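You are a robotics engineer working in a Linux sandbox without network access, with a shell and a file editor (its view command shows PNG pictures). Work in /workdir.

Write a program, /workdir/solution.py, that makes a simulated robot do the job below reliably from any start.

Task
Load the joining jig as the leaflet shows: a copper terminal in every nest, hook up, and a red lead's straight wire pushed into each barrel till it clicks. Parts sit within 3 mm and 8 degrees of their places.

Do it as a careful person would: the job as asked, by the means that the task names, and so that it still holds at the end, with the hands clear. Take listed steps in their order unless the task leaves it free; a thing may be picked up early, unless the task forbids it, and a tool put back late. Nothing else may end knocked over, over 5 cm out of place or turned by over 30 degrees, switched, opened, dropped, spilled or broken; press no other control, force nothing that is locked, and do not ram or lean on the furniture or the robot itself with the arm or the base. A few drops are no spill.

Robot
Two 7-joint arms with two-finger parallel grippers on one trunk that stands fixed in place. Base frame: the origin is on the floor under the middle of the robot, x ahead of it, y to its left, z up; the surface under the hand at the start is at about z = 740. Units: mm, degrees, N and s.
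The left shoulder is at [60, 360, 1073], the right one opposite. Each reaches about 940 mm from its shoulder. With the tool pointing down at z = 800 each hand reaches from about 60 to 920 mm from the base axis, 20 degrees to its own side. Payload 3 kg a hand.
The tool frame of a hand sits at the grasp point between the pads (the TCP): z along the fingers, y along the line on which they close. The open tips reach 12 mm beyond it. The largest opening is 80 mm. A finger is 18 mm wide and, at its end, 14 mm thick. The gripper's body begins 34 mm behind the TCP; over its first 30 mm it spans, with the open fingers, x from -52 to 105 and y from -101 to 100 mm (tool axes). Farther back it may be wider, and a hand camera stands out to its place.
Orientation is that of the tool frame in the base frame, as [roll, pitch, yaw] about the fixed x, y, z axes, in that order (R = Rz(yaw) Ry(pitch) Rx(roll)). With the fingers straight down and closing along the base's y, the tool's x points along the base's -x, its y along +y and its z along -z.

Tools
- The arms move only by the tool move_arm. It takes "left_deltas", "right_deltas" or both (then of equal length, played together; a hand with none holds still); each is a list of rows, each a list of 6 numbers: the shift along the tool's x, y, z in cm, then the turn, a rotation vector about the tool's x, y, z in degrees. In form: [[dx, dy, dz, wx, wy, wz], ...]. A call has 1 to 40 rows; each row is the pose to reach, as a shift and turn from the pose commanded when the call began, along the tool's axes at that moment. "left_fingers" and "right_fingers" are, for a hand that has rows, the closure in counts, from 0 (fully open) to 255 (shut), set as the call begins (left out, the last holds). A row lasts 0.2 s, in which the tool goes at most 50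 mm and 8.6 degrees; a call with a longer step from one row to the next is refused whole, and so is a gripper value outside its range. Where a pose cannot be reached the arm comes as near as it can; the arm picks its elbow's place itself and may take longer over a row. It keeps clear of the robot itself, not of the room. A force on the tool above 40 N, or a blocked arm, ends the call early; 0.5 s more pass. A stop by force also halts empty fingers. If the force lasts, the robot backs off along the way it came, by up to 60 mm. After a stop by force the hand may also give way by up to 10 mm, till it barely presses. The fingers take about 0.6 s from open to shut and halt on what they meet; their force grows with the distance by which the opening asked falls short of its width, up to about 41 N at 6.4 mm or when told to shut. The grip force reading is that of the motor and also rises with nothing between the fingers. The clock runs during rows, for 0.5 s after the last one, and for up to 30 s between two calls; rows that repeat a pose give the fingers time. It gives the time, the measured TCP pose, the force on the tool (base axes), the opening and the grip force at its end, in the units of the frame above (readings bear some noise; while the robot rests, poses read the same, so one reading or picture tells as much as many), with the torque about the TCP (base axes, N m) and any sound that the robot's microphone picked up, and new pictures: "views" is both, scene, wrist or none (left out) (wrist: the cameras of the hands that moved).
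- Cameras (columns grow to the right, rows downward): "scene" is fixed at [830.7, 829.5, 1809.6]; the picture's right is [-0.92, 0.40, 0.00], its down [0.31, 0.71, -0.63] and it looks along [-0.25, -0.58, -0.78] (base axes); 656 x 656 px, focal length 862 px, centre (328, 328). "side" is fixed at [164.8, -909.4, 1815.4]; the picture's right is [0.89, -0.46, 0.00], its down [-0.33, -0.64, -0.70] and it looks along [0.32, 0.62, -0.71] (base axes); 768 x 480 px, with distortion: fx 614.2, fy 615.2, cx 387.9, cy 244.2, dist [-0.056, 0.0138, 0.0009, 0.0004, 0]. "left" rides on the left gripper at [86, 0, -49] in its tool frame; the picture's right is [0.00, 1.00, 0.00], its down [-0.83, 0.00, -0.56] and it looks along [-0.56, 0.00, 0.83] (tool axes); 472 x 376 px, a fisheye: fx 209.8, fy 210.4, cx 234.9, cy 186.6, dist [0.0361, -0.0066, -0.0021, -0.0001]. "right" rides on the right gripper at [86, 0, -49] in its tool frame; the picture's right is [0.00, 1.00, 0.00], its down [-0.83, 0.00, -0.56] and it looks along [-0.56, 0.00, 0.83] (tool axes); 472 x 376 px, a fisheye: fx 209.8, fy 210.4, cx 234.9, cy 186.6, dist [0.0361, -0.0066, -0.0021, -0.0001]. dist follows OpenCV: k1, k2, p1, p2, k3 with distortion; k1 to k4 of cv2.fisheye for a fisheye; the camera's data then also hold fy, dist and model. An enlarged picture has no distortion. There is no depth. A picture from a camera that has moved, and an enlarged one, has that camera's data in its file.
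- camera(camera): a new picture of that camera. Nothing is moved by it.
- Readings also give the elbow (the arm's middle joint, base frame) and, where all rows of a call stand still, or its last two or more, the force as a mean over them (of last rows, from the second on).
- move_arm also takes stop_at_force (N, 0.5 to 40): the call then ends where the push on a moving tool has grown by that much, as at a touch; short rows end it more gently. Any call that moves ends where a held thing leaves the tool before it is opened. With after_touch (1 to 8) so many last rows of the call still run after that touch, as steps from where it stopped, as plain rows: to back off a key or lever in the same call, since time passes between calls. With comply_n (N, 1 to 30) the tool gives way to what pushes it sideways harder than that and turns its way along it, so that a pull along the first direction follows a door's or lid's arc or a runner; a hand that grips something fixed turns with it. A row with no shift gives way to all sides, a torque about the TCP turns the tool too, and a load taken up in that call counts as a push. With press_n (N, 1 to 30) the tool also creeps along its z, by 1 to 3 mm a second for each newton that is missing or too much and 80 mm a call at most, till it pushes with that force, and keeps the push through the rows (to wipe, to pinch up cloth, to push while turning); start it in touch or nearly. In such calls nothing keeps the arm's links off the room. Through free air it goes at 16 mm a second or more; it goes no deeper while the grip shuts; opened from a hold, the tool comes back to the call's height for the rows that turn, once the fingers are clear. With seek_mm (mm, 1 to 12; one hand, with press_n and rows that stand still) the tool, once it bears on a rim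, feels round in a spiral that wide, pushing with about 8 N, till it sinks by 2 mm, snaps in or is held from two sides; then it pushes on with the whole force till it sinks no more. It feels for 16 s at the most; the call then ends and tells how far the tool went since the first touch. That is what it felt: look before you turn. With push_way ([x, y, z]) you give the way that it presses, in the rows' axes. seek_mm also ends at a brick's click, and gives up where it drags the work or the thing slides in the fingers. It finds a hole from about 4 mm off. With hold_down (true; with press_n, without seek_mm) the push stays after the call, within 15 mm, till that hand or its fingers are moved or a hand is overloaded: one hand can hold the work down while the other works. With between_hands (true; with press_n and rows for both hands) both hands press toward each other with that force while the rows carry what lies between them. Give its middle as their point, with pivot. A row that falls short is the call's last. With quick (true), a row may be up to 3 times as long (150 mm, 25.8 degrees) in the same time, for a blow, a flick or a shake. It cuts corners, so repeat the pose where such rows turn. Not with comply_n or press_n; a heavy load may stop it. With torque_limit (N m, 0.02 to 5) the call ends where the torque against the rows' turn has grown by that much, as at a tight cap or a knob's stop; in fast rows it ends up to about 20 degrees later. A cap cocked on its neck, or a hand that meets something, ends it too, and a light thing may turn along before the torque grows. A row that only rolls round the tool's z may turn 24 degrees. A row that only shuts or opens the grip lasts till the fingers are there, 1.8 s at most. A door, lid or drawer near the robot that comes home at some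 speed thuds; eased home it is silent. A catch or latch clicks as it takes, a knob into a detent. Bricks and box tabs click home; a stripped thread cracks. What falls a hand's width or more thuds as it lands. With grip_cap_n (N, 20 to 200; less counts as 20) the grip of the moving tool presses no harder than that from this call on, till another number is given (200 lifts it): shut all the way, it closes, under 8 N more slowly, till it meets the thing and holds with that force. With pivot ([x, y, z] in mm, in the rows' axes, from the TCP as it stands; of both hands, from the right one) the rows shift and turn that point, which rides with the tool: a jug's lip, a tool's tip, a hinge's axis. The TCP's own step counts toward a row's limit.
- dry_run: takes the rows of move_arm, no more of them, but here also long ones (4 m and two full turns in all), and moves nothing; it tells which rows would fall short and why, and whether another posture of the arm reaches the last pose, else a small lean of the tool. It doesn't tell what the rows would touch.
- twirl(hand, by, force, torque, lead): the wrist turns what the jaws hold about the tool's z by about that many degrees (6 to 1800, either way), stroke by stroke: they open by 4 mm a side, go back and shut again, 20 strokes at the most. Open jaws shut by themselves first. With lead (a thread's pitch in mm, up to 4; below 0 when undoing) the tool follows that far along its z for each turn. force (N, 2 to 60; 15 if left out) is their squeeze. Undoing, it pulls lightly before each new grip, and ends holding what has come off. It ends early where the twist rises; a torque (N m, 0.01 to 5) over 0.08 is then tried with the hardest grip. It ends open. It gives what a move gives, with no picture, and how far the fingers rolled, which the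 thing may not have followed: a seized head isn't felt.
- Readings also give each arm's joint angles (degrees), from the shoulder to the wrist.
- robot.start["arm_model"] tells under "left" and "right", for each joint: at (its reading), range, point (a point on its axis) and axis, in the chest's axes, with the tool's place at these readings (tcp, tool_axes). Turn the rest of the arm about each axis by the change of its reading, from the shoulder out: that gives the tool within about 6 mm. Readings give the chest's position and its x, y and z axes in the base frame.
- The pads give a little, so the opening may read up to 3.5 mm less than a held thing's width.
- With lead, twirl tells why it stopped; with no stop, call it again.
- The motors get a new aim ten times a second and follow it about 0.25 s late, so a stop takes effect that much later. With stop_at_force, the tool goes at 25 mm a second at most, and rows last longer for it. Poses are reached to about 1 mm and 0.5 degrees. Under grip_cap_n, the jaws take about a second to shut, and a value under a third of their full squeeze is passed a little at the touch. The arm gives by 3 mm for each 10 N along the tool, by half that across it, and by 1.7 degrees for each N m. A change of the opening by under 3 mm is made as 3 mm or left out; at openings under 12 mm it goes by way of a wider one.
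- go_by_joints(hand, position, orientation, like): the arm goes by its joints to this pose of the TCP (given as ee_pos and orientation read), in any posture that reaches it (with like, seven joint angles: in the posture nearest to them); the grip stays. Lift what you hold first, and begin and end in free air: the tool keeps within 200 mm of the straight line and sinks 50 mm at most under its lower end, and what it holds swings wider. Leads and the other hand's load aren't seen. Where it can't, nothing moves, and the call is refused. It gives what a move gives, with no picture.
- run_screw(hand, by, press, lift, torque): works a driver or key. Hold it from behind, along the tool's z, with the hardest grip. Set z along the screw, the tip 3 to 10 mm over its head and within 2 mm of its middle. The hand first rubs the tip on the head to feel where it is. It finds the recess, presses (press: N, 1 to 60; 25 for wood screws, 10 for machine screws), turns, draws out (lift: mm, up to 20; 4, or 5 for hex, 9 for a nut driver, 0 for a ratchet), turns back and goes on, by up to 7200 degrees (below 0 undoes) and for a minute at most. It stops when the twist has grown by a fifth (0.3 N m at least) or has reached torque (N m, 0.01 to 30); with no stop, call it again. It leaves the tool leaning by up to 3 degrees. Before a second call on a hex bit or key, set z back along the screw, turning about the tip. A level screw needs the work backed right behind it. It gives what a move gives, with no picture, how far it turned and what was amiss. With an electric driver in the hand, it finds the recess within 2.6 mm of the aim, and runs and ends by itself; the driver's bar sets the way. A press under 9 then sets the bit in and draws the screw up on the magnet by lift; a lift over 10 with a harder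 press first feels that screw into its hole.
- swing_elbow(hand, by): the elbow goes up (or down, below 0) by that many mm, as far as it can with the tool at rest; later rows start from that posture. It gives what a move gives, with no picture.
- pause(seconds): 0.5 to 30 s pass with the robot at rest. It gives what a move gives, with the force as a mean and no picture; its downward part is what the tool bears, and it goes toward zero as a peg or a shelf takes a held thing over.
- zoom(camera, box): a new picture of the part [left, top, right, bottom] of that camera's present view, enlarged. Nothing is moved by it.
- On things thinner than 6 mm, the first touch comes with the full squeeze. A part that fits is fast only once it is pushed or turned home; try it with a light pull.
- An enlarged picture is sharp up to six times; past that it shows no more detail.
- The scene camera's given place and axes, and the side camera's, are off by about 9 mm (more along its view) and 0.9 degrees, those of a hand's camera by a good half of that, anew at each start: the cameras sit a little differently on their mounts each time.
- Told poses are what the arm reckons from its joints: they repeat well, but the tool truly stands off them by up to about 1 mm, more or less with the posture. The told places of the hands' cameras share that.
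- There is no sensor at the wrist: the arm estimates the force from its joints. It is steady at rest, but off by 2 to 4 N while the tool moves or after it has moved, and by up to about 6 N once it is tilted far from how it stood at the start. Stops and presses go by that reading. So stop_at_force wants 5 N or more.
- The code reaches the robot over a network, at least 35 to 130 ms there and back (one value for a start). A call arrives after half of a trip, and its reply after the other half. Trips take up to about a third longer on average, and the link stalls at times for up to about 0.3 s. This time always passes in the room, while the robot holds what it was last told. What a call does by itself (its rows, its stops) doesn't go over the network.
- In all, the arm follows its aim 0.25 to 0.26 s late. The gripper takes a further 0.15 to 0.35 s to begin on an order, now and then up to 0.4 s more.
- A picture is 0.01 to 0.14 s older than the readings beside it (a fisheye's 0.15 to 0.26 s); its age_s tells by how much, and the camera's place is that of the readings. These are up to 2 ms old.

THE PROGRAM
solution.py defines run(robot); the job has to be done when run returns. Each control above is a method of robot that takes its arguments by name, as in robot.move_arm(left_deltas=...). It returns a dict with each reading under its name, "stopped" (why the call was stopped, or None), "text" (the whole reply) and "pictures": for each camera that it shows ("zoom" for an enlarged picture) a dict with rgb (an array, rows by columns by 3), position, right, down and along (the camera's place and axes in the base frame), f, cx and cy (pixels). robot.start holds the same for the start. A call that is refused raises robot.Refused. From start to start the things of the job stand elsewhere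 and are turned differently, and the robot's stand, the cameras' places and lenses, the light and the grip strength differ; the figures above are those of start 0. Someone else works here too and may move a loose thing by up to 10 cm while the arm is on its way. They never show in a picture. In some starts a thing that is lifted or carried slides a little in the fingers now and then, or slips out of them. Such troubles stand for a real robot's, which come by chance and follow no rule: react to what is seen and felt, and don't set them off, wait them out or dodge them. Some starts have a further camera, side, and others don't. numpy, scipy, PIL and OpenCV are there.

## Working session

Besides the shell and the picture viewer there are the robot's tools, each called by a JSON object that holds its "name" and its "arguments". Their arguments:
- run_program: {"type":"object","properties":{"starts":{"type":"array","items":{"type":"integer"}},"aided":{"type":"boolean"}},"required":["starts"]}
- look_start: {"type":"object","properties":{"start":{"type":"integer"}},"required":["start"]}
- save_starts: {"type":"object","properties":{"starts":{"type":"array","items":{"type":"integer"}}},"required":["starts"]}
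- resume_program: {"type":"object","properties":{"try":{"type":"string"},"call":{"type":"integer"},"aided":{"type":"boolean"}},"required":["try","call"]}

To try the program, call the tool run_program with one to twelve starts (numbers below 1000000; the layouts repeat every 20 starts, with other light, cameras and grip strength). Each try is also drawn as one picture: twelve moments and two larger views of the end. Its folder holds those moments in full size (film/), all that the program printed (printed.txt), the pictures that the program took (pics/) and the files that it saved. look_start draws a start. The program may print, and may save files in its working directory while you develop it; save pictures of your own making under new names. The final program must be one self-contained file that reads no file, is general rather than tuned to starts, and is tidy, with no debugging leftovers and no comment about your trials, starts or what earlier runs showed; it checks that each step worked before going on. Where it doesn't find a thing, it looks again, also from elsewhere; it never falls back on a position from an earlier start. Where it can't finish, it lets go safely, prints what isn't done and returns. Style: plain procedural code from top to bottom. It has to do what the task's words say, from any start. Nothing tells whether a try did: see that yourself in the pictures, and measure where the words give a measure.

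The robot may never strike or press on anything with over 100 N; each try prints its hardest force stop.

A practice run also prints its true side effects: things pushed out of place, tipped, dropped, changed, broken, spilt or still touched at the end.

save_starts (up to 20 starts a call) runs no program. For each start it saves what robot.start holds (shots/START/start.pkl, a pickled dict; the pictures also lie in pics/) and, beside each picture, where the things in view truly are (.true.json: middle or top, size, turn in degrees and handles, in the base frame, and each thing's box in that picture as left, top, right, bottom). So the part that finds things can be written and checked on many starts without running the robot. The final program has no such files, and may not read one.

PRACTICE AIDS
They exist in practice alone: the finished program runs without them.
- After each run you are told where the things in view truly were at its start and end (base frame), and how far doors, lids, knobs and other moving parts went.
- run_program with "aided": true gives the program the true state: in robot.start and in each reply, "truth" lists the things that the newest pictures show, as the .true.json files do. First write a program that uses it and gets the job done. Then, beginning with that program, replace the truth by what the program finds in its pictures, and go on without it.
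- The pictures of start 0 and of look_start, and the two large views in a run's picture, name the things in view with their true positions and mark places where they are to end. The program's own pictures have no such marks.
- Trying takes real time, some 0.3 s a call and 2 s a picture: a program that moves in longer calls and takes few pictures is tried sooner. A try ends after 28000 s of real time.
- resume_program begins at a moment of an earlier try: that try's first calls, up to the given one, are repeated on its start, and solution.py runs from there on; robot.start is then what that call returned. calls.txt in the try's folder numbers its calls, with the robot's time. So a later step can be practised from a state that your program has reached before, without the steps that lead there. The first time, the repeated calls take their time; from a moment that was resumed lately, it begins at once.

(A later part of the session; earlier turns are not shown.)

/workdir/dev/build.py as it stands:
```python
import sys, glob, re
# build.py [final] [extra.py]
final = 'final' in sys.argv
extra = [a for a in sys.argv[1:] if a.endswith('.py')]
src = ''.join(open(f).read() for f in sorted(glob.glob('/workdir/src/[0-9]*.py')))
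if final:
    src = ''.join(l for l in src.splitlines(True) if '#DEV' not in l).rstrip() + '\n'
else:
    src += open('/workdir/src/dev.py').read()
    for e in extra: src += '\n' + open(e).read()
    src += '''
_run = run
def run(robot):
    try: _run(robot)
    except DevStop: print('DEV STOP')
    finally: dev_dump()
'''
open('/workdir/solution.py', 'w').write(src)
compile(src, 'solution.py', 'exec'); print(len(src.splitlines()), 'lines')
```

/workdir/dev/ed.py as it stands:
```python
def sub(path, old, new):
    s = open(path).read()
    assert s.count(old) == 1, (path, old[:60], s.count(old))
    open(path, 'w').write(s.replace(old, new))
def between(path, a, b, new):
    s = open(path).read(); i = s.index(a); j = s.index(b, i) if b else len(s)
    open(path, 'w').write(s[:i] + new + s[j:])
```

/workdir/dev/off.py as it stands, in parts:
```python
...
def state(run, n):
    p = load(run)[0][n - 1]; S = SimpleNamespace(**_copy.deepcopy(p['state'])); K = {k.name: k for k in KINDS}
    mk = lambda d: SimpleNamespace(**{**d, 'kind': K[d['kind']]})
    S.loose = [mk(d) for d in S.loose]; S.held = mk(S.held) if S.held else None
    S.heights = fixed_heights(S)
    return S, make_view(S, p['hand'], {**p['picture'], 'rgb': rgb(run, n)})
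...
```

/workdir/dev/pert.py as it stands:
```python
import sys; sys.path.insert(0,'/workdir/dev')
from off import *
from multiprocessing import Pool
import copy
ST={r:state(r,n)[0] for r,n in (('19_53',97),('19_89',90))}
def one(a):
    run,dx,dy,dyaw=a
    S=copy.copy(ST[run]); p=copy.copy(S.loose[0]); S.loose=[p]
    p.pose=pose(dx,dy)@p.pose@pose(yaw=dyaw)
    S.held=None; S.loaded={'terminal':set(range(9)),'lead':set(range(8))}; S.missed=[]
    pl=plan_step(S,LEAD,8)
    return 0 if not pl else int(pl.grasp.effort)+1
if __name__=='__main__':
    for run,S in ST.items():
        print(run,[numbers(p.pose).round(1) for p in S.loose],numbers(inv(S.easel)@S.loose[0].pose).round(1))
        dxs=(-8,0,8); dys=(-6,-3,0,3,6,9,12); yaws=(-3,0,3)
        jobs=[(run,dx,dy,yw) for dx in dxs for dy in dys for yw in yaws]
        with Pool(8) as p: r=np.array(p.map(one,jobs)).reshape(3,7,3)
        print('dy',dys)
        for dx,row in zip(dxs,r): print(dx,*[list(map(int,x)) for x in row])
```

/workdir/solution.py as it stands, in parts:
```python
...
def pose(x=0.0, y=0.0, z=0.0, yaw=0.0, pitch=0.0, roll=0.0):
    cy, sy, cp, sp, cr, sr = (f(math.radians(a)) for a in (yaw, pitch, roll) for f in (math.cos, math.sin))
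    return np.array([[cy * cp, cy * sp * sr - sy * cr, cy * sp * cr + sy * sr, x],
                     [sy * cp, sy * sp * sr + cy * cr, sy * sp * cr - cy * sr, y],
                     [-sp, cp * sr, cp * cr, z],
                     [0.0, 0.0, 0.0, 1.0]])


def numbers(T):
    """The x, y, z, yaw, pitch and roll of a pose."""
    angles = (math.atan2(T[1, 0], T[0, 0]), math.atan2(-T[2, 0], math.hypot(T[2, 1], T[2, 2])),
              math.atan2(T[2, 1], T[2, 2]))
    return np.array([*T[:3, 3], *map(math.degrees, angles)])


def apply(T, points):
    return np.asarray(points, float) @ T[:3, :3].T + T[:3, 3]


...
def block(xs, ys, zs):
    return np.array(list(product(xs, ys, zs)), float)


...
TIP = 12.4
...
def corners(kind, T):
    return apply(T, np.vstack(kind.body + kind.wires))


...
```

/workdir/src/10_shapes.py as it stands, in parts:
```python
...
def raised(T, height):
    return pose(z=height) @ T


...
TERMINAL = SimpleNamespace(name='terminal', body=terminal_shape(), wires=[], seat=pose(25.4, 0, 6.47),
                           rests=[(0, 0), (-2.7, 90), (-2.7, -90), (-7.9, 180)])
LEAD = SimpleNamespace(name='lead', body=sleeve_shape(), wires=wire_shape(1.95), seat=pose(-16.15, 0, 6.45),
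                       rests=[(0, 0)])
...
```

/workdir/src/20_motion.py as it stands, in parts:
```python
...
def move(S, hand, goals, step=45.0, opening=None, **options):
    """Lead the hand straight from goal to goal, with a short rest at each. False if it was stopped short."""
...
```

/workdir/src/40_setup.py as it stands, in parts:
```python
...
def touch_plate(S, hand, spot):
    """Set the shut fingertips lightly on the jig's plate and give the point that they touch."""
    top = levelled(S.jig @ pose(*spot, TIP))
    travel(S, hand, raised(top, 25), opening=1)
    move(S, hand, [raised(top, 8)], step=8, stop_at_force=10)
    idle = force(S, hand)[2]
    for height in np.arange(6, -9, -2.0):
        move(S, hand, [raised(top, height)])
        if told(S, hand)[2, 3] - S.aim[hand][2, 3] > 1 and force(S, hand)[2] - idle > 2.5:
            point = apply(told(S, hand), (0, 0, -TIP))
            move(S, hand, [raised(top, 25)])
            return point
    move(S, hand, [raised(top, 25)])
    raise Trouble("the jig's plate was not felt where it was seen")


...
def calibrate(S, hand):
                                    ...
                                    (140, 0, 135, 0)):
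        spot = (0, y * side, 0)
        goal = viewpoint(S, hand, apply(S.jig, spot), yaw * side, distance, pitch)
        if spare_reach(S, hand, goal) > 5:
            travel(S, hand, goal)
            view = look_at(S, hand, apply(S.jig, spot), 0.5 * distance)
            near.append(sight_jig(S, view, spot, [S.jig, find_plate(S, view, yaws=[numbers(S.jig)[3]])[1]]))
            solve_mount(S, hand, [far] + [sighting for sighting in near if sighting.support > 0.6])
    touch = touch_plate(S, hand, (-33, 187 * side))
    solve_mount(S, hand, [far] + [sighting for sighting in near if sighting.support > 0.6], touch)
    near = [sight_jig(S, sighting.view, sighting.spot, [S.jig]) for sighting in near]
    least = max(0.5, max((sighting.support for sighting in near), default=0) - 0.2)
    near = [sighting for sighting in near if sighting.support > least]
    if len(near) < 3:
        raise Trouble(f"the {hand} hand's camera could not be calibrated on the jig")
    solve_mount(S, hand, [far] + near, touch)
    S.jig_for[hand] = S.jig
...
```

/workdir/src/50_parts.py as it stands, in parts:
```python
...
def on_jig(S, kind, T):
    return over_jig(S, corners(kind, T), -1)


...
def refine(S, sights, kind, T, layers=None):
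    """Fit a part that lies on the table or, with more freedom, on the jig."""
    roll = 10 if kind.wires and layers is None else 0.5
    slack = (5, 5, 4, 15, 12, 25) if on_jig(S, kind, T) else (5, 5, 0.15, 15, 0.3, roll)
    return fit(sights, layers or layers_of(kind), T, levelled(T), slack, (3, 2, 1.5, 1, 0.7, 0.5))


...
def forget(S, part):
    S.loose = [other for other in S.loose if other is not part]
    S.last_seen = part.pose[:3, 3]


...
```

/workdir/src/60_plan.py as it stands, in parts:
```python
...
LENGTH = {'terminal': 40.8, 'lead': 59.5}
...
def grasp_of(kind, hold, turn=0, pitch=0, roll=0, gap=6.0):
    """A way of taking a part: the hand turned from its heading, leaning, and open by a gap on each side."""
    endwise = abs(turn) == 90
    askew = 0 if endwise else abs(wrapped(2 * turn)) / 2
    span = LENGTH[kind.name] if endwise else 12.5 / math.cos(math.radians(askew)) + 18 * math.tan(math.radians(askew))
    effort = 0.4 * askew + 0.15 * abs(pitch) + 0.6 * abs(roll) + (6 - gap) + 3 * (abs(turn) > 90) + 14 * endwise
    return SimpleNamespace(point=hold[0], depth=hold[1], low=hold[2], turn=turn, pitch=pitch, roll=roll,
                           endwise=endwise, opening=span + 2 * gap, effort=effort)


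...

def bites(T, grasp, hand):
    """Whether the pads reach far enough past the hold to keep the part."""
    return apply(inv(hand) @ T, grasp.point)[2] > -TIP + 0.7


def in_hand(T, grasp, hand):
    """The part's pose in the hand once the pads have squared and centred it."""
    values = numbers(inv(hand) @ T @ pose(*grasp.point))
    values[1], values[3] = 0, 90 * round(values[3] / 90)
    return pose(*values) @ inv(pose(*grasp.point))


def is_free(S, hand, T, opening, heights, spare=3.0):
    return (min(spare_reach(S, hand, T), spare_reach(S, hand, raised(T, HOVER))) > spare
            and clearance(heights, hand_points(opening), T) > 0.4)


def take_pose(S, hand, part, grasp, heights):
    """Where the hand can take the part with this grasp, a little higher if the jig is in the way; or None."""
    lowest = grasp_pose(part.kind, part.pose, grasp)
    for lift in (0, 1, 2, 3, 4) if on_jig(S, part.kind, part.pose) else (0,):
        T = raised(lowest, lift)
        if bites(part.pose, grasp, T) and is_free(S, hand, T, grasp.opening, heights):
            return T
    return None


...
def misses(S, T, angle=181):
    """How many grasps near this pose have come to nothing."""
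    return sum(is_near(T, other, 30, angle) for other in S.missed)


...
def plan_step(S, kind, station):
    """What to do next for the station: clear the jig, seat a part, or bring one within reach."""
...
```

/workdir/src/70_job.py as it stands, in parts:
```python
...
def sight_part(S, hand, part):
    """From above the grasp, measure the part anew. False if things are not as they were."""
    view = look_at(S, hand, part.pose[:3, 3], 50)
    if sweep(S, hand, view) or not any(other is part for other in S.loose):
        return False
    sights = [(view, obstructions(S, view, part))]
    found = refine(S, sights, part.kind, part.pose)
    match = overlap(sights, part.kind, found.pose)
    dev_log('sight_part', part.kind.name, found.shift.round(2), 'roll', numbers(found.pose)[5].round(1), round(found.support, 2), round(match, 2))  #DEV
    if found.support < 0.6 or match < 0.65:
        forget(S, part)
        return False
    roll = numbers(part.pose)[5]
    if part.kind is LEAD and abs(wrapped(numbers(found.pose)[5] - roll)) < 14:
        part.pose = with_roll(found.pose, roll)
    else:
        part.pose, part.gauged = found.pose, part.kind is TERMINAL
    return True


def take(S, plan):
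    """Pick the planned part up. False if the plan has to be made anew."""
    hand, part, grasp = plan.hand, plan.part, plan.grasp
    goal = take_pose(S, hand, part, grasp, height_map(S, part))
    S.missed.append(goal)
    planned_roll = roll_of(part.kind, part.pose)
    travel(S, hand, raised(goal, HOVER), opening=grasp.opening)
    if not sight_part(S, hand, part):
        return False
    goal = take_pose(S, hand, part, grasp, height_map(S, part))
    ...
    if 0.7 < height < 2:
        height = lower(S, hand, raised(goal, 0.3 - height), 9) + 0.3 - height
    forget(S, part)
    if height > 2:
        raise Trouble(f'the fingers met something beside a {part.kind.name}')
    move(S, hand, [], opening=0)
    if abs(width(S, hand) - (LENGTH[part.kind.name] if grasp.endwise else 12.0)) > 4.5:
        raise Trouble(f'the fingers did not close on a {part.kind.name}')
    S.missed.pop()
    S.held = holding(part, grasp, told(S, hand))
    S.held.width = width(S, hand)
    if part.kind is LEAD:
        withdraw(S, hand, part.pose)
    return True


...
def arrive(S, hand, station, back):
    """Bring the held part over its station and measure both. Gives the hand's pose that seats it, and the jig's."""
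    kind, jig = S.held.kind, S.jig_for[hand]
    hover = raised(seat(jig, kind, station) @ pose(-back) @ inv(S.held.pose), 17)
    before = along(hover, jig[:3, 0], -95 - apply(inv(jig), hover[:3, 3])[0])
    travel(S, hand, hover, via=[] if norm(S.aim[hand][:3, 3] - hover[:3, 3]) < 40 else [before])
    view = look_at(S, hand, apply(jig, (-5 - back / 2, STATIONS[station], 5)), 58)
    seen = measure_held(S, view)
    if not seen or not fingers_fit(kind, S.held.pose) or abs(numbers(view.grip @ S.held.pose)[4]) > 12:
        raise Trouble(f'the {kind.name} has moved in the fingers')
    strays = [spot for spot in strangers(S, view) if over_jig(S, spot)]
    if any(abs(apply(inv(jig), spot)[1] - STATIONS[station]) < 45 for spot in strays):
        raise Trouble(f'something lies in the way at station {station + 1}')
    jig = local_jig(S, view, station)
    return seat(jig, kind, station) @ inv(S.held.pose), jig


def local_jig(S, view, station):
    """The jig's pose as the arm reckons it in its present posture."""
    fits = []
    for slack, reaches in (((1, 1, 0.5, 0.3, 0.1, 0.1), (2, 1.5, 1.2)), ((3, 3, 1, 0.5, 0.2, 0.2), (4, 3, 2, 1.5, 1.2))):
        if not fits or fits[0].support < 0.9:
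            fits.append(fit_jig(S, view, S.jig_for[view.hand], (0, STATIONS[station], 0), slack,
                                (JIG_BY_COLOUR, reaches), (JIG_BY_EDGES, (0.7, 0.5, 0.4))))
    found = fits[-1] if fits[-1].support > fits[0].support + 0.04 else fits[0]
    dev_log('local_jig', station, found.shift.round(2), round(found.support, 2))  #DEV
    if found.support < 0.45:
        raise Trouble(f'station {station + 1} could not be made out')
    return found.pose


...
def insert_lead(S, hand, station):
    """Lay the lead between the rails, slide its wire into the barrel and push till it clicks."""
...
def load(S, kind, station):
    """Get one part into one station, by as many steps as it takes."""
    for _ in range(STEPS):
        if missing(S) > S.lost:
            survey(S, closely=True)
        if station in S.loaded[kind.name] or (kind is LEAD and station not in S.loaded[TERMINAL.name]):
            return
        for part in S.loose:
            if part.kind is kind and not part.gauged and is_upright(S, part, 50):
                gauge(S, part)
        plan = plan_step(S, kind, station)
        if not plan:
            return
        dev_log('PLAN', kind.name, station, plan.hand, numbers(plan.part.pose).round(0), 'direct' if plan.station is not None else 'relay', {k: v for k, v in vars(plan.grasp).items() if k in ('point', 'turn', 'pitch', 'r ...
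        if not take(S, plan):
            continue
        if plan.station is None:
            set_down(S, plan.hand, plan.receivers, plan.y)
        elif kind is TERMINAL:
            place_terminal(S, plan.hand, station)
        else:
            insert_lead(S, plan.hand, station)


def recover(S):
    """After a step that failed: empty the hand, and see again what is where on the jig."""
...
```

View /workdir/v/a.png

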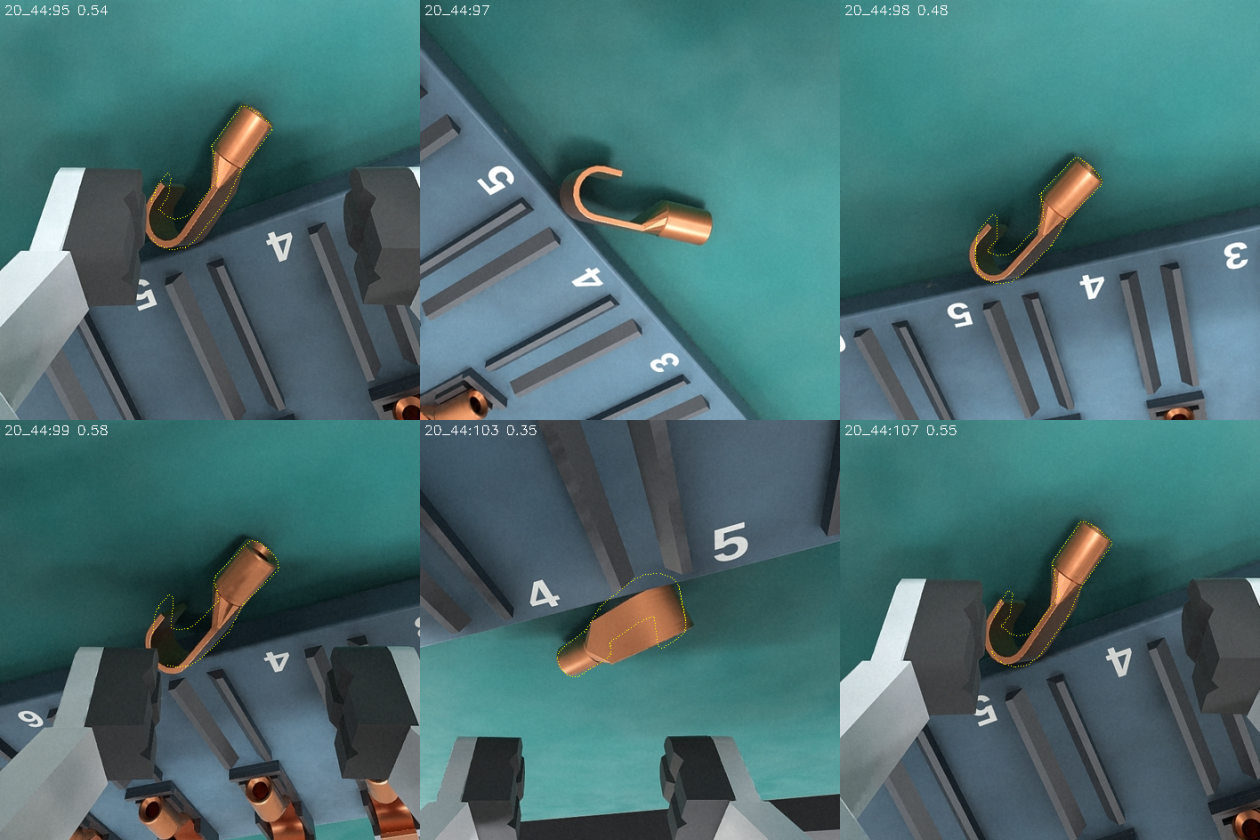

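```bash
cd /workdir && cat > /tmp/e.py <<'EOF'
import sys; sys.path.insert(0,'/workdir/dev')
from ed import *
sub('src/50_parts.py','''    """Fit a part that lies on the table or, with more freedom, on the jig."""
    roll = 10 if kind.wires and layers is None else 0.5
    slack = (5, 5, 4, 15, 12, 25) if on_jig(S, kind, T) else (5, 5, 0.15, 15, 0.3, roll)
''','''    """Fit a part where it lies. On the jig it may lie at any height and slant, which takes two views to tell."""
    roll = 10 if kind.wires and layers is None else 0.5
    slack = (5, 5, 4, 15, 12, 25) if on_jig(S, kind, T) and len(sights) > 1 else (5, 5, 0.15, 15, 0.3, roll)
''')
sub('src/60_plan.py','''    effort = 0.4 * askew + 0.15 * abs(pitch) + 0.6 * abs(roll) + (6 - gap) + 3 * (abs(turn) > 90) + 14 * endwise
''','''    effort = (0.4 * askew + (0.15 + 0.01 * askew) * abs(pitch) + 0.6 * abs(roll) + (6 - gap)
              + 3 * (abs(turn) > 90) + 14 * endwise)
''')
between('src/60_plan.py','def bites(','def is_free(','''def in_hand(T, grasp, hand):
    """The part's pose in the hand once the pads have swung it square and centred it."""
    x, y, z, yaw, pitch, roll = numbers(T @ pose(*grasp.point))
    across = math.degrees(math.atan2(hand[1, 1], hand[0, 1]))
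    held = inv(hand) @ pose(x, y, z, across + 90 * round((yaw - across) / 90), pitch, roll)
    held[1, 3] = 0
    return held @ inv(pose(*grasp.point))


def bites(kind, grasp, held):
    """Whether the pads reach far enough past the hold to keep the part, and meet nothing else of it first."""
    ends = np.add(grasp.point, block(np.array([-0.5, 0.5]) * LENGTH[kind.name] * grasp.endwise, [0], [0]))
    x, y, z = corners(kind, held).T
    jutting = (abs(x) < 11) & (abs(y) > 8) & (z > -TIP - 1.5)
    return apply(held, ends)[:, 2].min() > -TIP + 0.7 and (grasp.endwise or not jutting.any())


''')
sub('src/60_plan.py','''        if bites(part.pose, grasp, T) and is_free(S, hand, T, grasp.opening, heights):''',
'''        if is_free(S, hand, T, grasp.opening, heights) and bites(part.kind, grasp, in_hand(part.pose, grasp, T)):''')
sub('src/70_job.py','''    if found.support < 0.6 or match < 0.65:
        forget(S, part)''','''    # A part in shade may never show all of its outline, so less is asked each time that it is found here again.
    doubt = np.clip(misses(S, part.pose) - 1, 0, 2)
    if found.support < 0.6 - 0.12 * doubt or match < 0.65 - 0.05 * doubt:
        forget(S, part)''')
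sub('src/70_job.py','''    S.missed.pop()
    S.held = holding''','''    S.held = holding''')
sub('src/70_job.py','''            insert_lead(S, plan.hand, station)

''','''            insert_lead(S, plan.hand, station)
        S.missed.pop()

''')
sub('src/70_job.py','''    """Pick the planned part up. False if the plan has to be made anew."""''',
'''    """Pick the planned part up; the grasp counts as missed till the part is put down. False to plan anew."""''')
sub('src/70_job.py','''    """Bring the held part over its station and measure both. Gives the hand's pose that seats it, and the jig's."""''',
'''    """Bring the held part over its station and measure both. Gives the hand's pose that seats it, and the jig's."""''')
EOF
cat dev/ed.py; python3 /tmp/e.py && python3 dev/build.py final && awk 'length>120{print FILENAME":"FNR": "length": "$0}' solution.py; sed -n '/^def in_hand/,/^def roll_of/p' solution.py; python3 dev/pert.py
```

```text
def sub(path, old, new):
    s = open(path).read()
    assert s.count(old) == 1, (path, old[:60], s.count(old))
    open(path, 'w').write(s.replace(old, new))
def between(path, a, b, new):
    s = open(path).read(); i = s.index(a); j = s.index(b, i) if b else len(s)
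    open(path, 'w').write(s[:i] + new + s[j:])
1651 lines
solution.py:1455: 121:     for slack, reaches in (((1, 1, 0.5, 0.3, 0.1, 0.1), (2, 1.5, 1.2)), ((3, 3, 1, 0.5, 0.2, 0.2), (4, 3, 2, 1.5, 1.2))):
def in_hand(T, grasp, hand):
    """The part's pose in the hand once the pads have swung it square and centred it."""
    x, y, z, yaw, pitch, roll = numbers(T @ pose(*grasp.point))
    across = math.degrees(math.atan2(hand[1, 1], hand[0, 1]))
    held = inv(hand) @ pose(x, y, z, across + 90 * round((yaw - across) / 90), pitch, roll)
    held[1, 3] = 0
    return held @ inv(pose(*grasp.point))


def bites(kind, grasp, held):
    """Whether the pads reach far enough past the hold to keep the part, and meet nothing else of it first."""
    ends = np.add(grasp.point, block(np.array([-0.5, 0.5]) * LENGTH[kind.name] * grasp.endwise, [0], [0]))
    x, y, z = corners(kind, held).T
    jutting = (abs(x) < 11) & (abs(y) > 8) & (z > -TIP - 1.5)
    return apply(held, ends)[:, 2].min() > -TIP + 0.7 and (grasp.endwise or not jutting.any())


def is_free(S, hand, T, opening, heights, spare=3.0):
    return (min(spare_reach(S, hand, T), spare_reach(S, hand, raised(T, HOVER))) > spare
            and clearance(heights, hand_points(opening), T) > 0.4)


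def take_pose(S, hand, part, grasp, heights):
    """Where the hand can take the part with this grasp, a little higher if the jig is in the way; or None."""
    lowest = grasp_pose(part.kind, part.pose, grasp)
    for lift in (0, 1, 2, 3, 4) if on_jig(S, part.kind, part.pose) else (0,):
        T = raised(lowest, lift)
        if is_free(S, hand, T, grasp.opening, heights) and bites(part.kind, grasp, in_hand(part.pose, grasp, T)):
            return T
    return None


def roll_of(kind, T):
19_53 [array([ 903.1, -167.4,  746.1,    2.2,   -0.1,    0. ])] [  67.1 -251.1    6.3    6.3   -0.1   -0. ]
dy (-6, -3, 0, 3, 6, 9, 12)
-8 [27, 23, 18] [27, 27, 23] [27, 27, 23] [30, 31, 23] [33, 30, 31] [0, 33, 33] [0, 0, 0]
0 [31, 31, 26] [31, 31, 26] [30, 31, 26] [30, 31, 31] [33, 33, 30] [0, 0, 33] [0, 0, 0]
8 [30, 30, 30] [0, 30, 30] [0, 0, 30] [0, 0, 30] [0, 0, 30] [0, 0, 0] [0, 0, 0]
19_89 [array([ 814.3, -323.9,  746.1,    2.8,   -0.3,    0. ])] [  46.7 -257.5    6.3   10.6   -0.3   -0. ]
dy (-6, -3, 0, 3, 6, 9, 12)
-8 [11, 8, 4] [11, 4, 4] [11, 11, 4] [11, 11, 4] [11, 11, 4] [14, 14, 4] [18, 16, 7]
0 [13, 11, 11] [13, 11, 11] [16, 13, 11] [13, 13, 11] [16, 16, 13] [18, 18, 16] [19, 19, 19]
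8 [16, 16, 13] [17, 16, 13] [17, 17, 16] [18, 18, 16] [18, 18, 16] [19, 19, 18] [19, 19, 19]
```

```bash
cd /workdir && cat > /tmp/e.py <<'EOF'
import sys; sys.path.insert(0,'/workdir/dev')
from ed import *
sub('src/70_job.py','''    fits = []
    for slack, reaches in (((1, 1, 0.5, 0.3, 0.1, 0.1), (2, 1.5, 1.2)), ((3, 3, 1, 0.5, 0.2, 0.2), (4, 3, 2, 1.5, 1.2))):
''','''    narrow = (1, 1, 0.5, 0.3, 0.1, 0.1), (2, 1.5, 1.2)
    wide = (3, 3, 1, 0.5, 0.2, 0.2), (4, 3, 2, 1.5, 1.2)
    fits = []
    for slack, reaches in (narrow, wide):
''')
EOF
python3 /tmp/e.py; cat > /tmp/c.py <<'EOF'
import sys; sys.path.insert(0,'/workdir/dev')
from off import *
import time
for run,n,kind,st in (('20_42',175,LEAD,7),('20_42',183,LEAD,7),('20_42',217,LEAD,8),('20_42',226,LEAD,8),('20_42',233,LEAD,8),('20_42',269,LEAD,8),('20_42',280,LEAD,8),('20_44',95,TERMINAL,8),('20_44',88,TERMINAL,7)):
    S,v=state(run,n); S.missed=[]
    t=time.time(); pl=plan_step(S,kind,st)
    print(run,n,pl and (numbers(pl.part.pose).round(),pl.hand,pl.grasp.point,pl.grasp.turn,pl.grasp.pitch,pl.grasp.roll,round(pl.grasp.opening)),round(time.time()-t,1))
EOF
python3 /tmp/c.py; T="(0,180,18,-18,162,-162,35,-35,145,-145)"
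python3 dev/cov2.py "(0,-10,-17,-24,-32,12,24,36,45)" $T; python3 dev/cov3.py "(0,-10,-17,-24,-32,12,24,36,45)" $T
```

```text
20_42 175 (array([ 655., -139.,  752.,   33.,    2.,  -18.]), 'right', (0, 0, 0), 0, 12, 0, 24) 0.2
20_42 183 (array([ 654., -139.,  749.,   33.,    5.,  -14.]), 'right', (0, 0, 0), -18, 0, -7, 31) 0.1
20_42 217 (array([505.,  48., 748.,  68.,  -4., 160.]), 'right', (3.8, 0, 0), 90, 45, -7, 66) 0.1
20_42 226 (array([506.,  52., 746.,  67.,   0., 141.]), 'left', (-8, 0, 0), 145, 45, 7, 40) 0.4
20_42 233 (array([ 505.,   50.,  746.,   66.,   -0., -165.]), 'left', (-8, 0, 0), 145, 45, 7, 40) 0.4
20_42 269 (array([ 455., -230.,  746.,    1.,   -0., -164.]), 'left', (3.8, 0, 0), -90, -32, 0, 72) 0.1
20_42 280 (array([ 454., -148.,  747.,    0.,   -0.,  -20.]), 'left', (3.8, 0, 0), -90, 0, 0, 72) 0.1
20_44 95 (array([ 557., -107.,  746.,  -56.,   -3.,   90.]), 'right', (-12, 0, 0), 35, 24, 0, 40) 0.3
20_44 88 (array([503., -17., 746.,   0.,  -3., -90.]), 'right', (0, 0, 1), 90, 45, 0, 53) 0.1
25 of 200 fail; terminals 13
900 ..... ..... ..... .....
920 ....X ..... ..... .....
940 XXXXX ....X ..... X....
960 XXXXX XXXXX XXXXX XXXXX
980 XXXXX XXXXX XXXXX XXXXX
1000 XXXXX XXXXX XXXXX XXXXX
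900 ..... ..... ..... .....
920 ..... ..... ..... .....
940 XXXXX X.... ..... ....X
960 XXXXX XXXXX XXXXX XXXXX
980 XXXXX XXXXX XXXXX XXXXX
1000 XXXXX XXXXX XXXXX XXXXX
```

```bash
cd /workdir && python3 dev/build.py dev/t4.py
```

```text
1756 lines
```

{"name": "run_program", "arguments": {"starts": [42,44,45,48]}}

```text
start 42: the program ran to its end; ended at 943 s after 673 calls; force stops 0; side effects: none; picture: runs/021_start42/film.png
truly, at the start (base frame, mm): large copper terminal middle [481.0, 147.0, 747.0], turned -106.0 degrees; large copper terminal middle [529.0, 228.0, 747.0], turned -80.0 degrees; large copper terminal middle [559.0, 284.0, 747.0], turned -87.0 degrees; large copper terminal middle [632.0, 168.0, 747.0], turned -101.0 degrees; large copper terminal middle [625.0, 242.0, 747.0], turned -127.0 degrees; large copper terminal middle [619.0, 304.0, 747.0], turned -105.0 degrees; large copper terminal middle [717.0, 212.0, 747.0], turned -95.0 degrees; large copper terminal middle [704.0, 253.0, 747.0], turned -78.0 degrees; large copper terminal middle [722.0, 312.0, 747.0], turned -107.0 degrees; thick red lead middle [427.0, -209.0, 746.0], turned -124.0 degrees; thick red lead middle [488.0, -330.0, 746.0], turned -64.0 degrees; thick red lead middle [438.0, -402.0, 746.0], turned -81.0 degrees; thick red lead middle [701.0, -248.0, 746.0], turned -65.0 degrees; thick red lead middle [555.0, -390.0, 746.0], turned -83.0 degrees; thick red lead middle [622.0, -471.0, 746.0], turned -126.0 degrees; thick red lead middle [750.0, -303.0, 746.0], turned -81.0 degrees
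truly, at the end (base frame, mm): large copper terminal middle [604.0, -150.0, 759.0], turned -90.0 degrees; large copper terminal middle [604.0, -30.0, 759.0], turned -90.0 degrees; large copper terminal middle [604.0, -110.0, 759.0], turned -90.0 degrees; large copper terminal middle [604.0, -70.0, 759.0], turned -90.0 degrees; large copper terminal middle [604.0, 10.0, 759.0], turned -90.0 degrees; large copper terminal middle [604.0, 50.0, 759.0], turned -90.0 degrees; large copper terminal middle [604.0, -190.0, 759.0], turned -90.0 degrees; large copper terminal middle [604.0, -230.0, 759.0], turned -90.0 degrees; large copper terminal middle [604.0, 90.0, 759.0], turned -90.0 degrees; thick red lead middle [565.0, -232.0, 757.0], turned -90.0 degrees; thick red lead middle [565.0, -152.0, 757.0], turned -90.0 degrees; thick red lead middle [565.0, -112.0, 757.0], turned -90.0 degrees; thick red lead middle [565.0, -72.0, 757.0], turned -90.0 degrees; thick red lead middle [565.0, -32.0, 757.0], turned -90.0 degrees; thick red lead middle [565.0, 48.0, 757.0], turned -90.0 degrees; thick red lead middle [565.0, -192.0, 757.0], turned -90.0 degrees
INJECT tip terminal [709. 251. 788.  12. -14. -14.]
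Trouble: the part slipped out of the fingers.
INJECT way terminal [536. 193. 774.   2.   0.  -0.]
Trouble: the part slipped out of the fingers.
INJECT jig terminal [ 582. -230.  776.    0.    0.   -0.]
Trouble: the part slipped out of the fingers.
INJECT way lead [ 599. -152.  779.    4.    0.    0.]
Trouble: the part slipped out of the fingers.
INJECT tip lead [ 426. -202.  792.  -35.   -1.   14.]
Trouble: the part slipped out of the fingers.
INJECT jig lead [ 508. -231.  775.    0.   -0.    0.]
Trouble: the part slipped out of the fingers.
Every terminal is seated.
Every lead is seated.
real time 862 cpu 39 calls 673 pictures 174 clock 942.5

start 44: the program ran to its end; ended at 939 s after 665 calls; force stops 0; side effects: none; picture: runs/021_start44/film.png
truly, at the start (base frame, mm): large copper terminal middle [733.0, -5.0, 747.0], turned -127.0 degrees; large copper terminal middle [536.0, 173.0, 747.0], turned -80.0 degrees; large copper terminal middle [494.0, 218.0, 747.0], turned -92.0 degrees; large copper terminal middle [596.0, 165.0, 747.0], turned -121.0 degrees; large copper terminal middle [758.0, 70.0, 747.0], turned -119.0 degrees; large copper terminal middle [551.0, 255.0, 747.0], turned -77.0 degrees; large copper terminal middle [733.0, 140.0, 747.0], turned -118.0 degrees; large copper terminal middle [662.0, 148.0, 747.0], turned -70.0 degrees; large copper terminal middle [684.0, 272.0, 747.0], turned -112.0 degrees; thick red lead middle [517.0, -275.0, 746.0], turned -118.0 degrees; thick red lead middle [546.0, -395.0, 746.0], turned -92.0 degrees; thick red lead middle [544.0, -443.0, 746.0], turned -92.0 degrees; thick red lead middle [639.0, -374.0, 746.0], turned -118.0 degrees; thick red lead middle [671.0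, -442.0, 746.0], turned -98.0 degrees; thick red lead middle [672.0, -504.0, 746.0], turned -64.0 degrees; thick red lead middle [761.0, -339.0, 746.0], turned -76.0 degrees
truly, at the end (base frame, mm): large copper terminal middle [654.0, 0.0, 759.0], turned -90.0 degrees; large copper terminal middle [654.0, -280.0, 759.0], turned -90.0 degrees; large copper terminal middle [654.0, -160.0, 759.0], turned -90.0 degrees; large copper terminal middle [654.0, -240.0, 759.0], turned -90.0 degrees; large copper terminal middle [654.0, -40.0, 759.0], turned -90.0 degrees; large copper terminal middle [654.0, -120.0, 759.0], turned -90.0 degrees; large copper terminal middle [654.0, 40.0, 759.0], turned -90.0 degrees; large copper terminal middle [654.0, -80.0, 759.0], turned -90.0 degrees; large copper terminal middle [654.0, -200.0, 759.0], turned -90.0 degrees; thick red lead middle [615.0, -162.0, 757.0], turned -90.0 degrees; thick red lead middle [615.0, -122.0, 757.0], turned -90.0 degrees; thick red lead middle [615.0, -82.0, 757.0], turned -90.0 degrees; thick red lead middle [615.0, -282.0, 757.0], turned -90.0 degrees; thick red lead middle [615.0, -242.0, 757.0], turned -90.0 degrees; thick red lead middle [615.0, -1.0, 757.0], turned -90.0 degrees; thick red lead middle [615.0, -42.0, 757.0], turned -90.0 degrees
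INJECT way terminal [620. 179. 773. -13.  -0.   0.]
Trouble: the part slipped out of the fingers.
INJECT tip terminal [540. 170. 790.   8. -10. -13.]
Trouble: the part slipped out of the fingers.
INJECT jig terminal [ 617. -199.  774.    0.   -0.    0.]
Trouble: the part slipped out of the fingers.
INJECT tip lead [ 669. -443.  792.   -8.  -14.  -14.]
Trouble: the part slipped out of the fingers.
INJECT way lead [ 588. -253.  777.  -15.   -0.    0.]
Trouble: the part slipped out of the fingers.
INJECT jig lead [ 585. -240.  777.   -0.    0.    0.]
Trouble: the part slipped out of the fingers.
Every terminal is seated.
Every lead is seated.
real time 855 cpu 40 calls 665 pictures 174 clock 939.3

start 45: the program ran to its end; ended at 796 s after 582 calls; force stops 0; side effects: none; picture: runs/021_start45/film.png
truly, at the start (base frame, mm): large copper terminal middle [500.0, 277.0, 747.0], turned -60.0 degrees; large copper terminal middle [481.0, 371.0, 747.0], turned -134.0 degrees; large copper terminal middle [438.0, 309.0, 747.0], turned -98.0 degrees; large copper terminal middle [576.0, 330.0, 747.0], turned -89.0 degrees; large copper terminal middle [705.0, 231.0, 747.0], turned -133.0 degrees; large copper terminal middle [548.0, 392.0, 747.0], turned -111.0 degrees; large copper terminal middle [640.0, 299.0, 747.0], turned -118.0 degrees; large copper terminal middle [785.0, 337.0, 747.0], turned -91.0 degrees; large copper terminal middle [577.0, 457.0, 747.0], turned -124.0 degrees; thick red lead middle [465.0, -136.0, 746.0], turned -107.0 degrees; thick red lead middle [486.0, -213.0, 746.0], turned -84.0 degrees; thick red lead middle [516.0, -294.0, 746.0], turned -114.0 degrees; thick red lead middle [721.0, -181.0, 746.0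], turned -66.0 degrees; thick red lead middle [597.0, -230.0, 746.0], turned -82.0 degrees; thick red lead middle [515.0, -372.0, 746.0], turned -124.0 degrees; thick red lead middle [759.0, -238.0, 746.0], turned -85.0 degrees
truly, at the end (base frame, mm): large copper terminal middle [604.0, -10.0, 759.0], turned -90.0 degrees; large copper terminal middle [604.0, 30.0, 759.0], turned -90.0 degrees; large copper terminal middle [604.0, -50.0, 759.0], turned -90.0 degrees; large copper terminal middle [604.0, -90.0, 759.0], turned -90.0 degrees; large copper terminal middle [604.0, 70.0, 759.0], turned -90.0 degrees; large copper terminal middle [604.0, 150.0, 759.0], turned -90.0 degrees; large copper terminal middle [604.0, 110.0, 759.0], turned -90.0 degrees; large copper terminal middle [604.0, -130.0, 759.0], turned -90.0 degrees; large copper terminal middle [604.0, 190.0, 759.0], turned -90.0 degrees; thick red lead middle [565.0, -52.0, 757.0], turned -90.0 degrees; thick red lead middle [565.0, -12.0, 757.0], turned -90.0 degrees; thick red lead middle [565.0, 28.0, 757.0], turned -90.0 degrees; thick red lead middle [565.0, 108.0, 757.0], turned -90.0 degrees; thick red lead middle [565.0, 68.0, 757.0], turned -90.0 degrees; thick red lead middle [565.0, -92.0, 757.0], turned -90.0 degrees; thick red lead middle [565.0, -132.0, 757.0], turned -90.0 degrees
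INJECT tip terminal [787. 341. 791.  -2.  -0.  14.]
Trouble: the part slipped out of the fingers.
Trouble: the part slipped out of the fingers.
INJECT jig terminal [560. -50. 779.  -0.  -0.   0.]
Trouble: the part slipped out of the fingers.
Trouble: the part slipped out of the fingers.
INJECT tip lead [ 756. -234.  792.    4.   -5.   14.]
Trouble: the part slipped out of the fingers.
INJECT jig lead [498. 110. 776.   0.   0.   0.]
Trouble: the part slipped out of the fingers.
INJECT way lead [480. -64. 778.  -3.  -0.  -0.]
Trouble: the part slipped out of the fingers.
Every terminal is seated.
Every lead is seated.
real time 743 cpu 35 calls 582 pictures 154 clock 796.2

start 48: the program ran to its end; ended at 965 s after 709 calls; force stops 1, the hardest at 40 N; side effects: none; picture: runs/021_start48/film.png
truly, at the start (base frame, mm): large copper terminal middle [483.0, 138.0, 747.0], turned -85.0 degrees; large copper terminal middle [431.0, 203.0, 747.0], turned -97.0 degrees; large copper terminal middle [516.0, 263.0, 747.0], turned -99.0 degrees; large copper terminal middle [648.0, 240.0, 747.0], turned -109.0 degrees; large copper terminal middle [543.0, 329.0, 747.0], turned -106.0 degrees; large copper terminal middle [628.0, 355.0, 747.0], turned -84.0 degrees; large copper terminal middle [723.0, 160.0, 747.0], turned -92.0 degrees; large copper terminal middle [772.0, 274.0, 747.0], turned -76.0 degrees; large copper terminal middle [802.0, 326.0, 747.0], turned -94.0 degrees; thick red lead middle [481.0, -266.0, 746.0], turned -123.0 degrees; thick red lead middle [420.0, -337.0, 746.0], turned -83.0 degrees; thick red lead middle [503.0, -387.0, 746.0], turned -106.0 degrees; thick red lead middle [693.0, -202.0, 746.0], turned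 -116.0 degrees; thick red lead middle [642.0, -341.0, 746.0], turned -114.0 degrees; thick red lead middle [634.0, -405.0, 746.0], turned -95.0 degrees; thick red lead middle [702.0, -277.0, 746.0], turned -85.0 degrees
truly, at the end (base frame, mm): large copper terminal middle [604.0, -100.0, 759.0], turned -90.0 degrees; large copper terminal middle [604.0, -140.0, 759.0], turned -90.0 degrees; large copper terminal middle [604.0, -60.0, 759.0], turned -90.0 degrees; large copper terminal middle [604.0, -20.0, 759.0], turned -90.0 degrees; large copper terminal middle [604.0, 20.0, 759.0], turned -90.0 degrees; large copper terminal middle [604.0, -180.0, 759.0], turned -90.0 degrees; large copper terminal middle [604.0, 60.0, 759.0], turned -90.0 degrees; large copper terminal middle [604.0, 140.0, 759.0], turned -90.0 degrees; large copper terminal middle [604.0, 100.0, 759.0], turned -90.0 degrees; thick red lead middle [565.0, -62.0, 757.0], turned -90.0 degrees; thick red lead middle [565.0, -22.0, 757.0], turned -90.0 degrees; thick red lead middle [565.0, 18.0, 757.0], turned -90.0 degrees; thick red lead middle [565.0, -182.0, 757.0], turned -90.0 degrees; thick red lead middle [565.0, 58.0, 757.0], turned -90.0 degrees; thick red lead middle [565.0, 98.0, 757.0], turned -90.0 degrees; thick red lead middle [565.0, -141.0, 757.0], turned -90.0 degrees
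Trouble: the part slipped out of the fingers.
INJECT way lead [ 602. -105.  778.    3.   -0.    0.]
Trouble: the part slipped out of the fingers.
Trouble: the part slipped out of the fingers.
INJECT way terminal [532. 170. 773.   3.  -0.   0.]
Trouble: the part slipped out of the fingers.
INJECT tip terminal [649. 244. 791. -19.  -2.  14.]
Trouble: the part slipped out of the fingers.
INJECT jig terminal [ 563. -100.  774.   -0.   -0.    0.]
Trouble: the part slipped out of the fingers.
INJECT tip lead [ 698. -273.  792.    5.   -3.   14.]
Trouble: the part slipped out of the fingers.
INJECT jig lead [513. -21. 776.   0.  -0.   0.]
Trouble: the part slipped out of the fingers.
Every terminal is seated.
Every lead is seated.
real time 877 cpu 44 calls 709 pictures 187 clock 965.0
```

```bash
cd /workdir; grep -n "STOP" runs/021_start48/log.txt | grep -v "stop_at_force\|left the\|slipped" | cut -c1-420; grep -n "40 N\|overload" runs/021_start48/log.txt runs/021_start48/calls.txt | cut -c1-300 | head
```

```text
31:  #19 t=28 l n=2 to [545.  167.4 760.8   0.2  -0.    0. ] err [-0.2  0.1  1.6 -0.  -0.  -0.1] F [-1.8, 0.5, -1.4] w 0.0 0.0 J [ 13  30   7 131 -11  20  30]  STOP stops so far: 1, the hardest at 40 N stopped in row 2 (left hand): the force on the tool passed its limit at 40 N (the readings are from after the stop); the commanded pose is now the measured one
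runs/021_start48/log.txt:31:  #19 t=28 l n=2 to [545.  167.4 760.8   0.2  -0.    0. ] err [-0.2  0.1  1.6 -0.  -0.  -0.1] F [-1.8, 0.5, -1.4] w 0.0 0.0 J [ 13  30   7 131 -11  20  30]  STOP stops so far: 1, the hardest at 40 N stopped in row 2 (left hand): the force on the tool passed its limit at 4
runs/021_start48/log.txt:32:  #20 t=30 l n=2 to [545.  167.4 758.8   0.2  -0.    0. ] err [-0.2 -0.   3.6 -0.  -0.   0. ] F [-5.5, 2.2, 8.8] w 0.3 0.4 J [ 13  30   7 130 -11  20  30]   stops so far: 1, the hardest at 40 N
runs/021_start48/log.txt:33:  #21 t=30 l n=2 to [545.  167.4 785.8   0.2  -0.    0. ] err [ 0.4  0.3 -0.  -0.  -0.  -0.1] F [-1.6, 0.0, -2.2] w 0.0 0.0 J [ 12  27   8 132 -10  22  29]   stops so far: 1, the hardest at 40 N
runs/021_start48/log.txt:42:  #22 t=34 l n=7 to [780.5 129.2 891.5 -30.    0.    0. ] err [-0.5  0.5 -0.7  0.1  0.1 -0.1] F [-1.7, 1.5, -1.4] w 80.1 0.0 J [  8  50  14  70 -12  61  -7] {'left_fingers': 0}  stops so far: 1, the hardest at 40 N
runs/021_start48/log.txt:45:  #24 t=38 l n=14 to [ 380.  480. 1000.    0.    0.    0.] err [-0.1 -0.7  0.   0.1 -0.1  0.1] F [-3.0, -0.6, -2.0] w 80.1 0.0 J [-19 -32  -2 161  -1  51 -19]   stops so far: 1, the hardest at 40 N
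runs/021_start48/log.txt:46:  #25 t=41 r n=12 to [ 450.  -30. 1100.    0.  -12.    0.] err [ 0.3  0.6 -0.2  0.2  0.2  0. ] F [-1.2, -0.6, 0.1] w 80.1 0.0 J [ 11 -14  30 130  -1  53  41] {'right_fingers': 0}  stops so far: 1, the hardest at 40 N
runs/021_start48/log.txt:50:  #27 t=44 r n=8 to [ 542.3 -165.1  875.7    0.     0.     0. ] err [-0.3 -0.8 -0.6  0.  -0.2  0.2] F [0.8, 0.7, -0.5] w 80.1 0.0 J [  2  14  19 134  -8  33  28]   stops so far: 1, the hardest at 40 N
runs/021_start48/log.txt:54:  #29 t=47 r n=10 to [ 569.  -158.   841.5  -60.     0.     0. ] err [ 0.1  0.3  0.4 -0.1 -0.2  0.1] F [-1.3, -0.2, 2.8] w 80.1 0.1 J [ 14  22   7 128  -6  31  86]   stops so far: 1, the hardest at 40 N
runs/021_start48/log.txt:58:  #31 t=52 r n=20 to [574.4 -68.8 841.7  70.    0.    0. ] err [ 0.1 -0.3  0.2 -0.3  0.2 -0.2] F [-1.1, 0.2, 0.8] w 80.1 0.2 J [ -1  32  31 117 -26  38 -23]   stops so far: 1, the hardest at 40 N
runs/021_start48/log.txt:62:  #33 t=55 r n=12 to [ 513.3 -139.8  850.3    0.   -20.     0. ] err [ 0.2  0.4  0.5 -0.1 -0.   0.3] F [-2.0, -0.9, 1.7] w 80.1 0.0 J [ 35  15 -14 144 -47   5  69]   stops so far: 1, the hardest at 40 N
```

```bash
cd /workdir && sed -n 22,41p runs/021_start48/log.txt | cut -c1-200; sed -n 15,23p runs/021_start48/calls.txt | cut -c1-260; grep -l "stops so far" runs/0*/log.txt; for f in runs/01[3-9]_start*/log.txt runs/02*/log.txt; do grep -m1 "stops so far" $f | cut -c1-160; done
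```

```text
  #12 t=21 l n=4 to [588.1 120.7 811.5   0.    0.    0. ] err [-0.2 -0.2 -0.  -0.1 -0.1 -0.1] F [-2.1, -0.6, -1.3] w 80.1 0.1 J [ 14  30  10 120  -9  30  31]  
  #13 picture 6
sight [ 0.09 -0.61 -0.12  0.03 -0.02  0.15] [0.95, 0.95, 0.95, 0.95]
mount left [ -1.21  -4.01  -1.99  -0.24  -0.35  -0.18 578.73 -19.45 748.44   0.23  -0.06   0.01] misfit 2.1
  #14 t=23 l n=3 to [545.  167.4 785.8   0.2  -0.    0. ] err [-0.2  0.3 -0.7 -0.  -0.  -0.1] F [-1.2, 0.0, -2.5] w 0.0 20.8 J [ 12  27   8 132 -10  22  29] {'left_fingers': 252} 
  #15 t=24 l n=4 to [545.  167.4 768.8   0.2  -0.    0. ] err [-0.3  0.2 -0.  -0.  -0.  -0.1] F [-2.2, -0.1, -0.3] w 0.0 21.0 J [ 13  29   8 131 -11  20  29] {'stop_at_force': 10} 
  #16 t=26 l n=2 to [545.  167.4 766.8   0.2  -0.    0. ] err [-0.2  0.4  0.1 -0.  -0.  -0.1] F [-0.8, -0.4, -0.1] w 0.0 21.3 J [ 13  30   8 131 -11  20  29]  
  #17 t=26 l n=2 to [545.  167.4 764.8   0.2  -0.    0. ] err [-0.2  0.2 -0.  -0.  -0.  -0.1] F [-0.1, 0.0, -0.5] w 0.0 21.4 J [ 13  30   7 131 -11  20  30]  
  #18 t=28 l n=2 to [545.  167.4 762.8   0.2  -0.    0. ] err [-0.1  0.4  0.1 -0.  -0.  -0.1] F [-0.7, 0.6, -0.1] w 0.0 20.9 J [ 13  30   7 131 -11  20  30]  
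  #19 t=28 l n=2 to [545.  167.4 760.8   0.2  -0.    0. ] err [-0.2  0.1  1.6 -0.  -0.  -0.1] F [-1.8, 0.5, -1.4] w 0.0 0.0 J [ 13  30   7 131 -11  20  30]  STOP stops so far: 1, the hardest at 40 N s
  #20 t=30 l n=2 to [545.  167.4 758.8   0.2  -0.    0. ] err [-0.2 -0.   3.6 -0.  -0.   0. ] F [-5.5, 2.2, 8.8] w 0.3 0.4 J [ 13  30   7 130 -11  20  30]   stops so far: 1, the hardest at 40 N
  #21 t=30 l n=2 to [545.  167.4 785.8   0.2  -0.    0. ] err [ 0.4  0.3 -0.  -0.  -0.  -0.1] F [-1.6, 0.0, -2.2] w 0.0 0.0 J [ 12  27   8 132 -10  22  29]   stops so far: 1, the hardest at 40 N
mount left [ -1.2   -3.13  -3.2   -0.23  -0.36  -0.19 578.62 -19.47 749.98   0.21  -0.06   0.01] misfit 1.7
sight [-0.53  0.31  0.01  0.02 -0.14  0.06] [0.94, 0.94]
sight [ 0.28  0.24  0.07 -0.04 -0.   -0.21] [0.97, 0.97]
sight [ 0.34 -0.12 -0.13  0.01  0.05  0.06] [0.89, 0.89]
sight [-0.39 -0.05 -0.04 -0.07 -0.17 -0.06] [0.9, 0.91]
sight [ 0.15 -0.43 -0.12  0.02 -0.02  0.1 ] [0.95, 0.95]
mount left [ -1.2   -3.14  -3.21  -0.23  -0.36  -0.19 578.62 -19.47 749.98   0.21  -0.06   0.01] misfit 1.7
find_easel 0.88 [838.  -82.  740.   10.5   0.    0. ]
15 24.4 s move_arm
16 25.5 s move_arm
17 26.5 s move_arm
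18 27.5 s move_arm
19 28.5 s move_arm
20 29.5 s move_arm
21 30.5 s move_arm
22 33.9 s move_arm
23 34.0 s zoom
runs/021_start48/log.txt
  #19 t=28 l n=2 to [545.  167.4 760.8   0.2  -0.    0. ] err [-0.2  0.1  1.6 -0.  -0.  -0.1] F [-1.8, 0.5, -1.4] w 0.0 0.0 J [ 13  30   7 131 -11  20  30]  STO
```

```bash
cd /workdir && cat > /tmp/e.py <<'EOF'
import sys; sys.path.insert(0,'/workdir/dev')
from ed import *
sub('src/40_setup.py','''    """Set the shut fingertips lightly on the jig's plate and give the point that they touch."""''',
'''    """Set the fingertips lightly on the jig's plate and give the point that they touch."""''')
sub('src/40_setup.py','''raised(top, 25), opening=1)''','''raised(top, 25), opening=5)''')
sub('src/40_setup.py','''        move(S, hand, [raised(top, height)])
''','''        move(S, hand, [raised(top, height)], step=0.6)
''')
sub('src/40_setup.py','(-33, 187 * side)','(-33, 189 * side)')
EOF
python3 /tmp/e.py; python3 dev/build.py
```

```text
1722 lines
```

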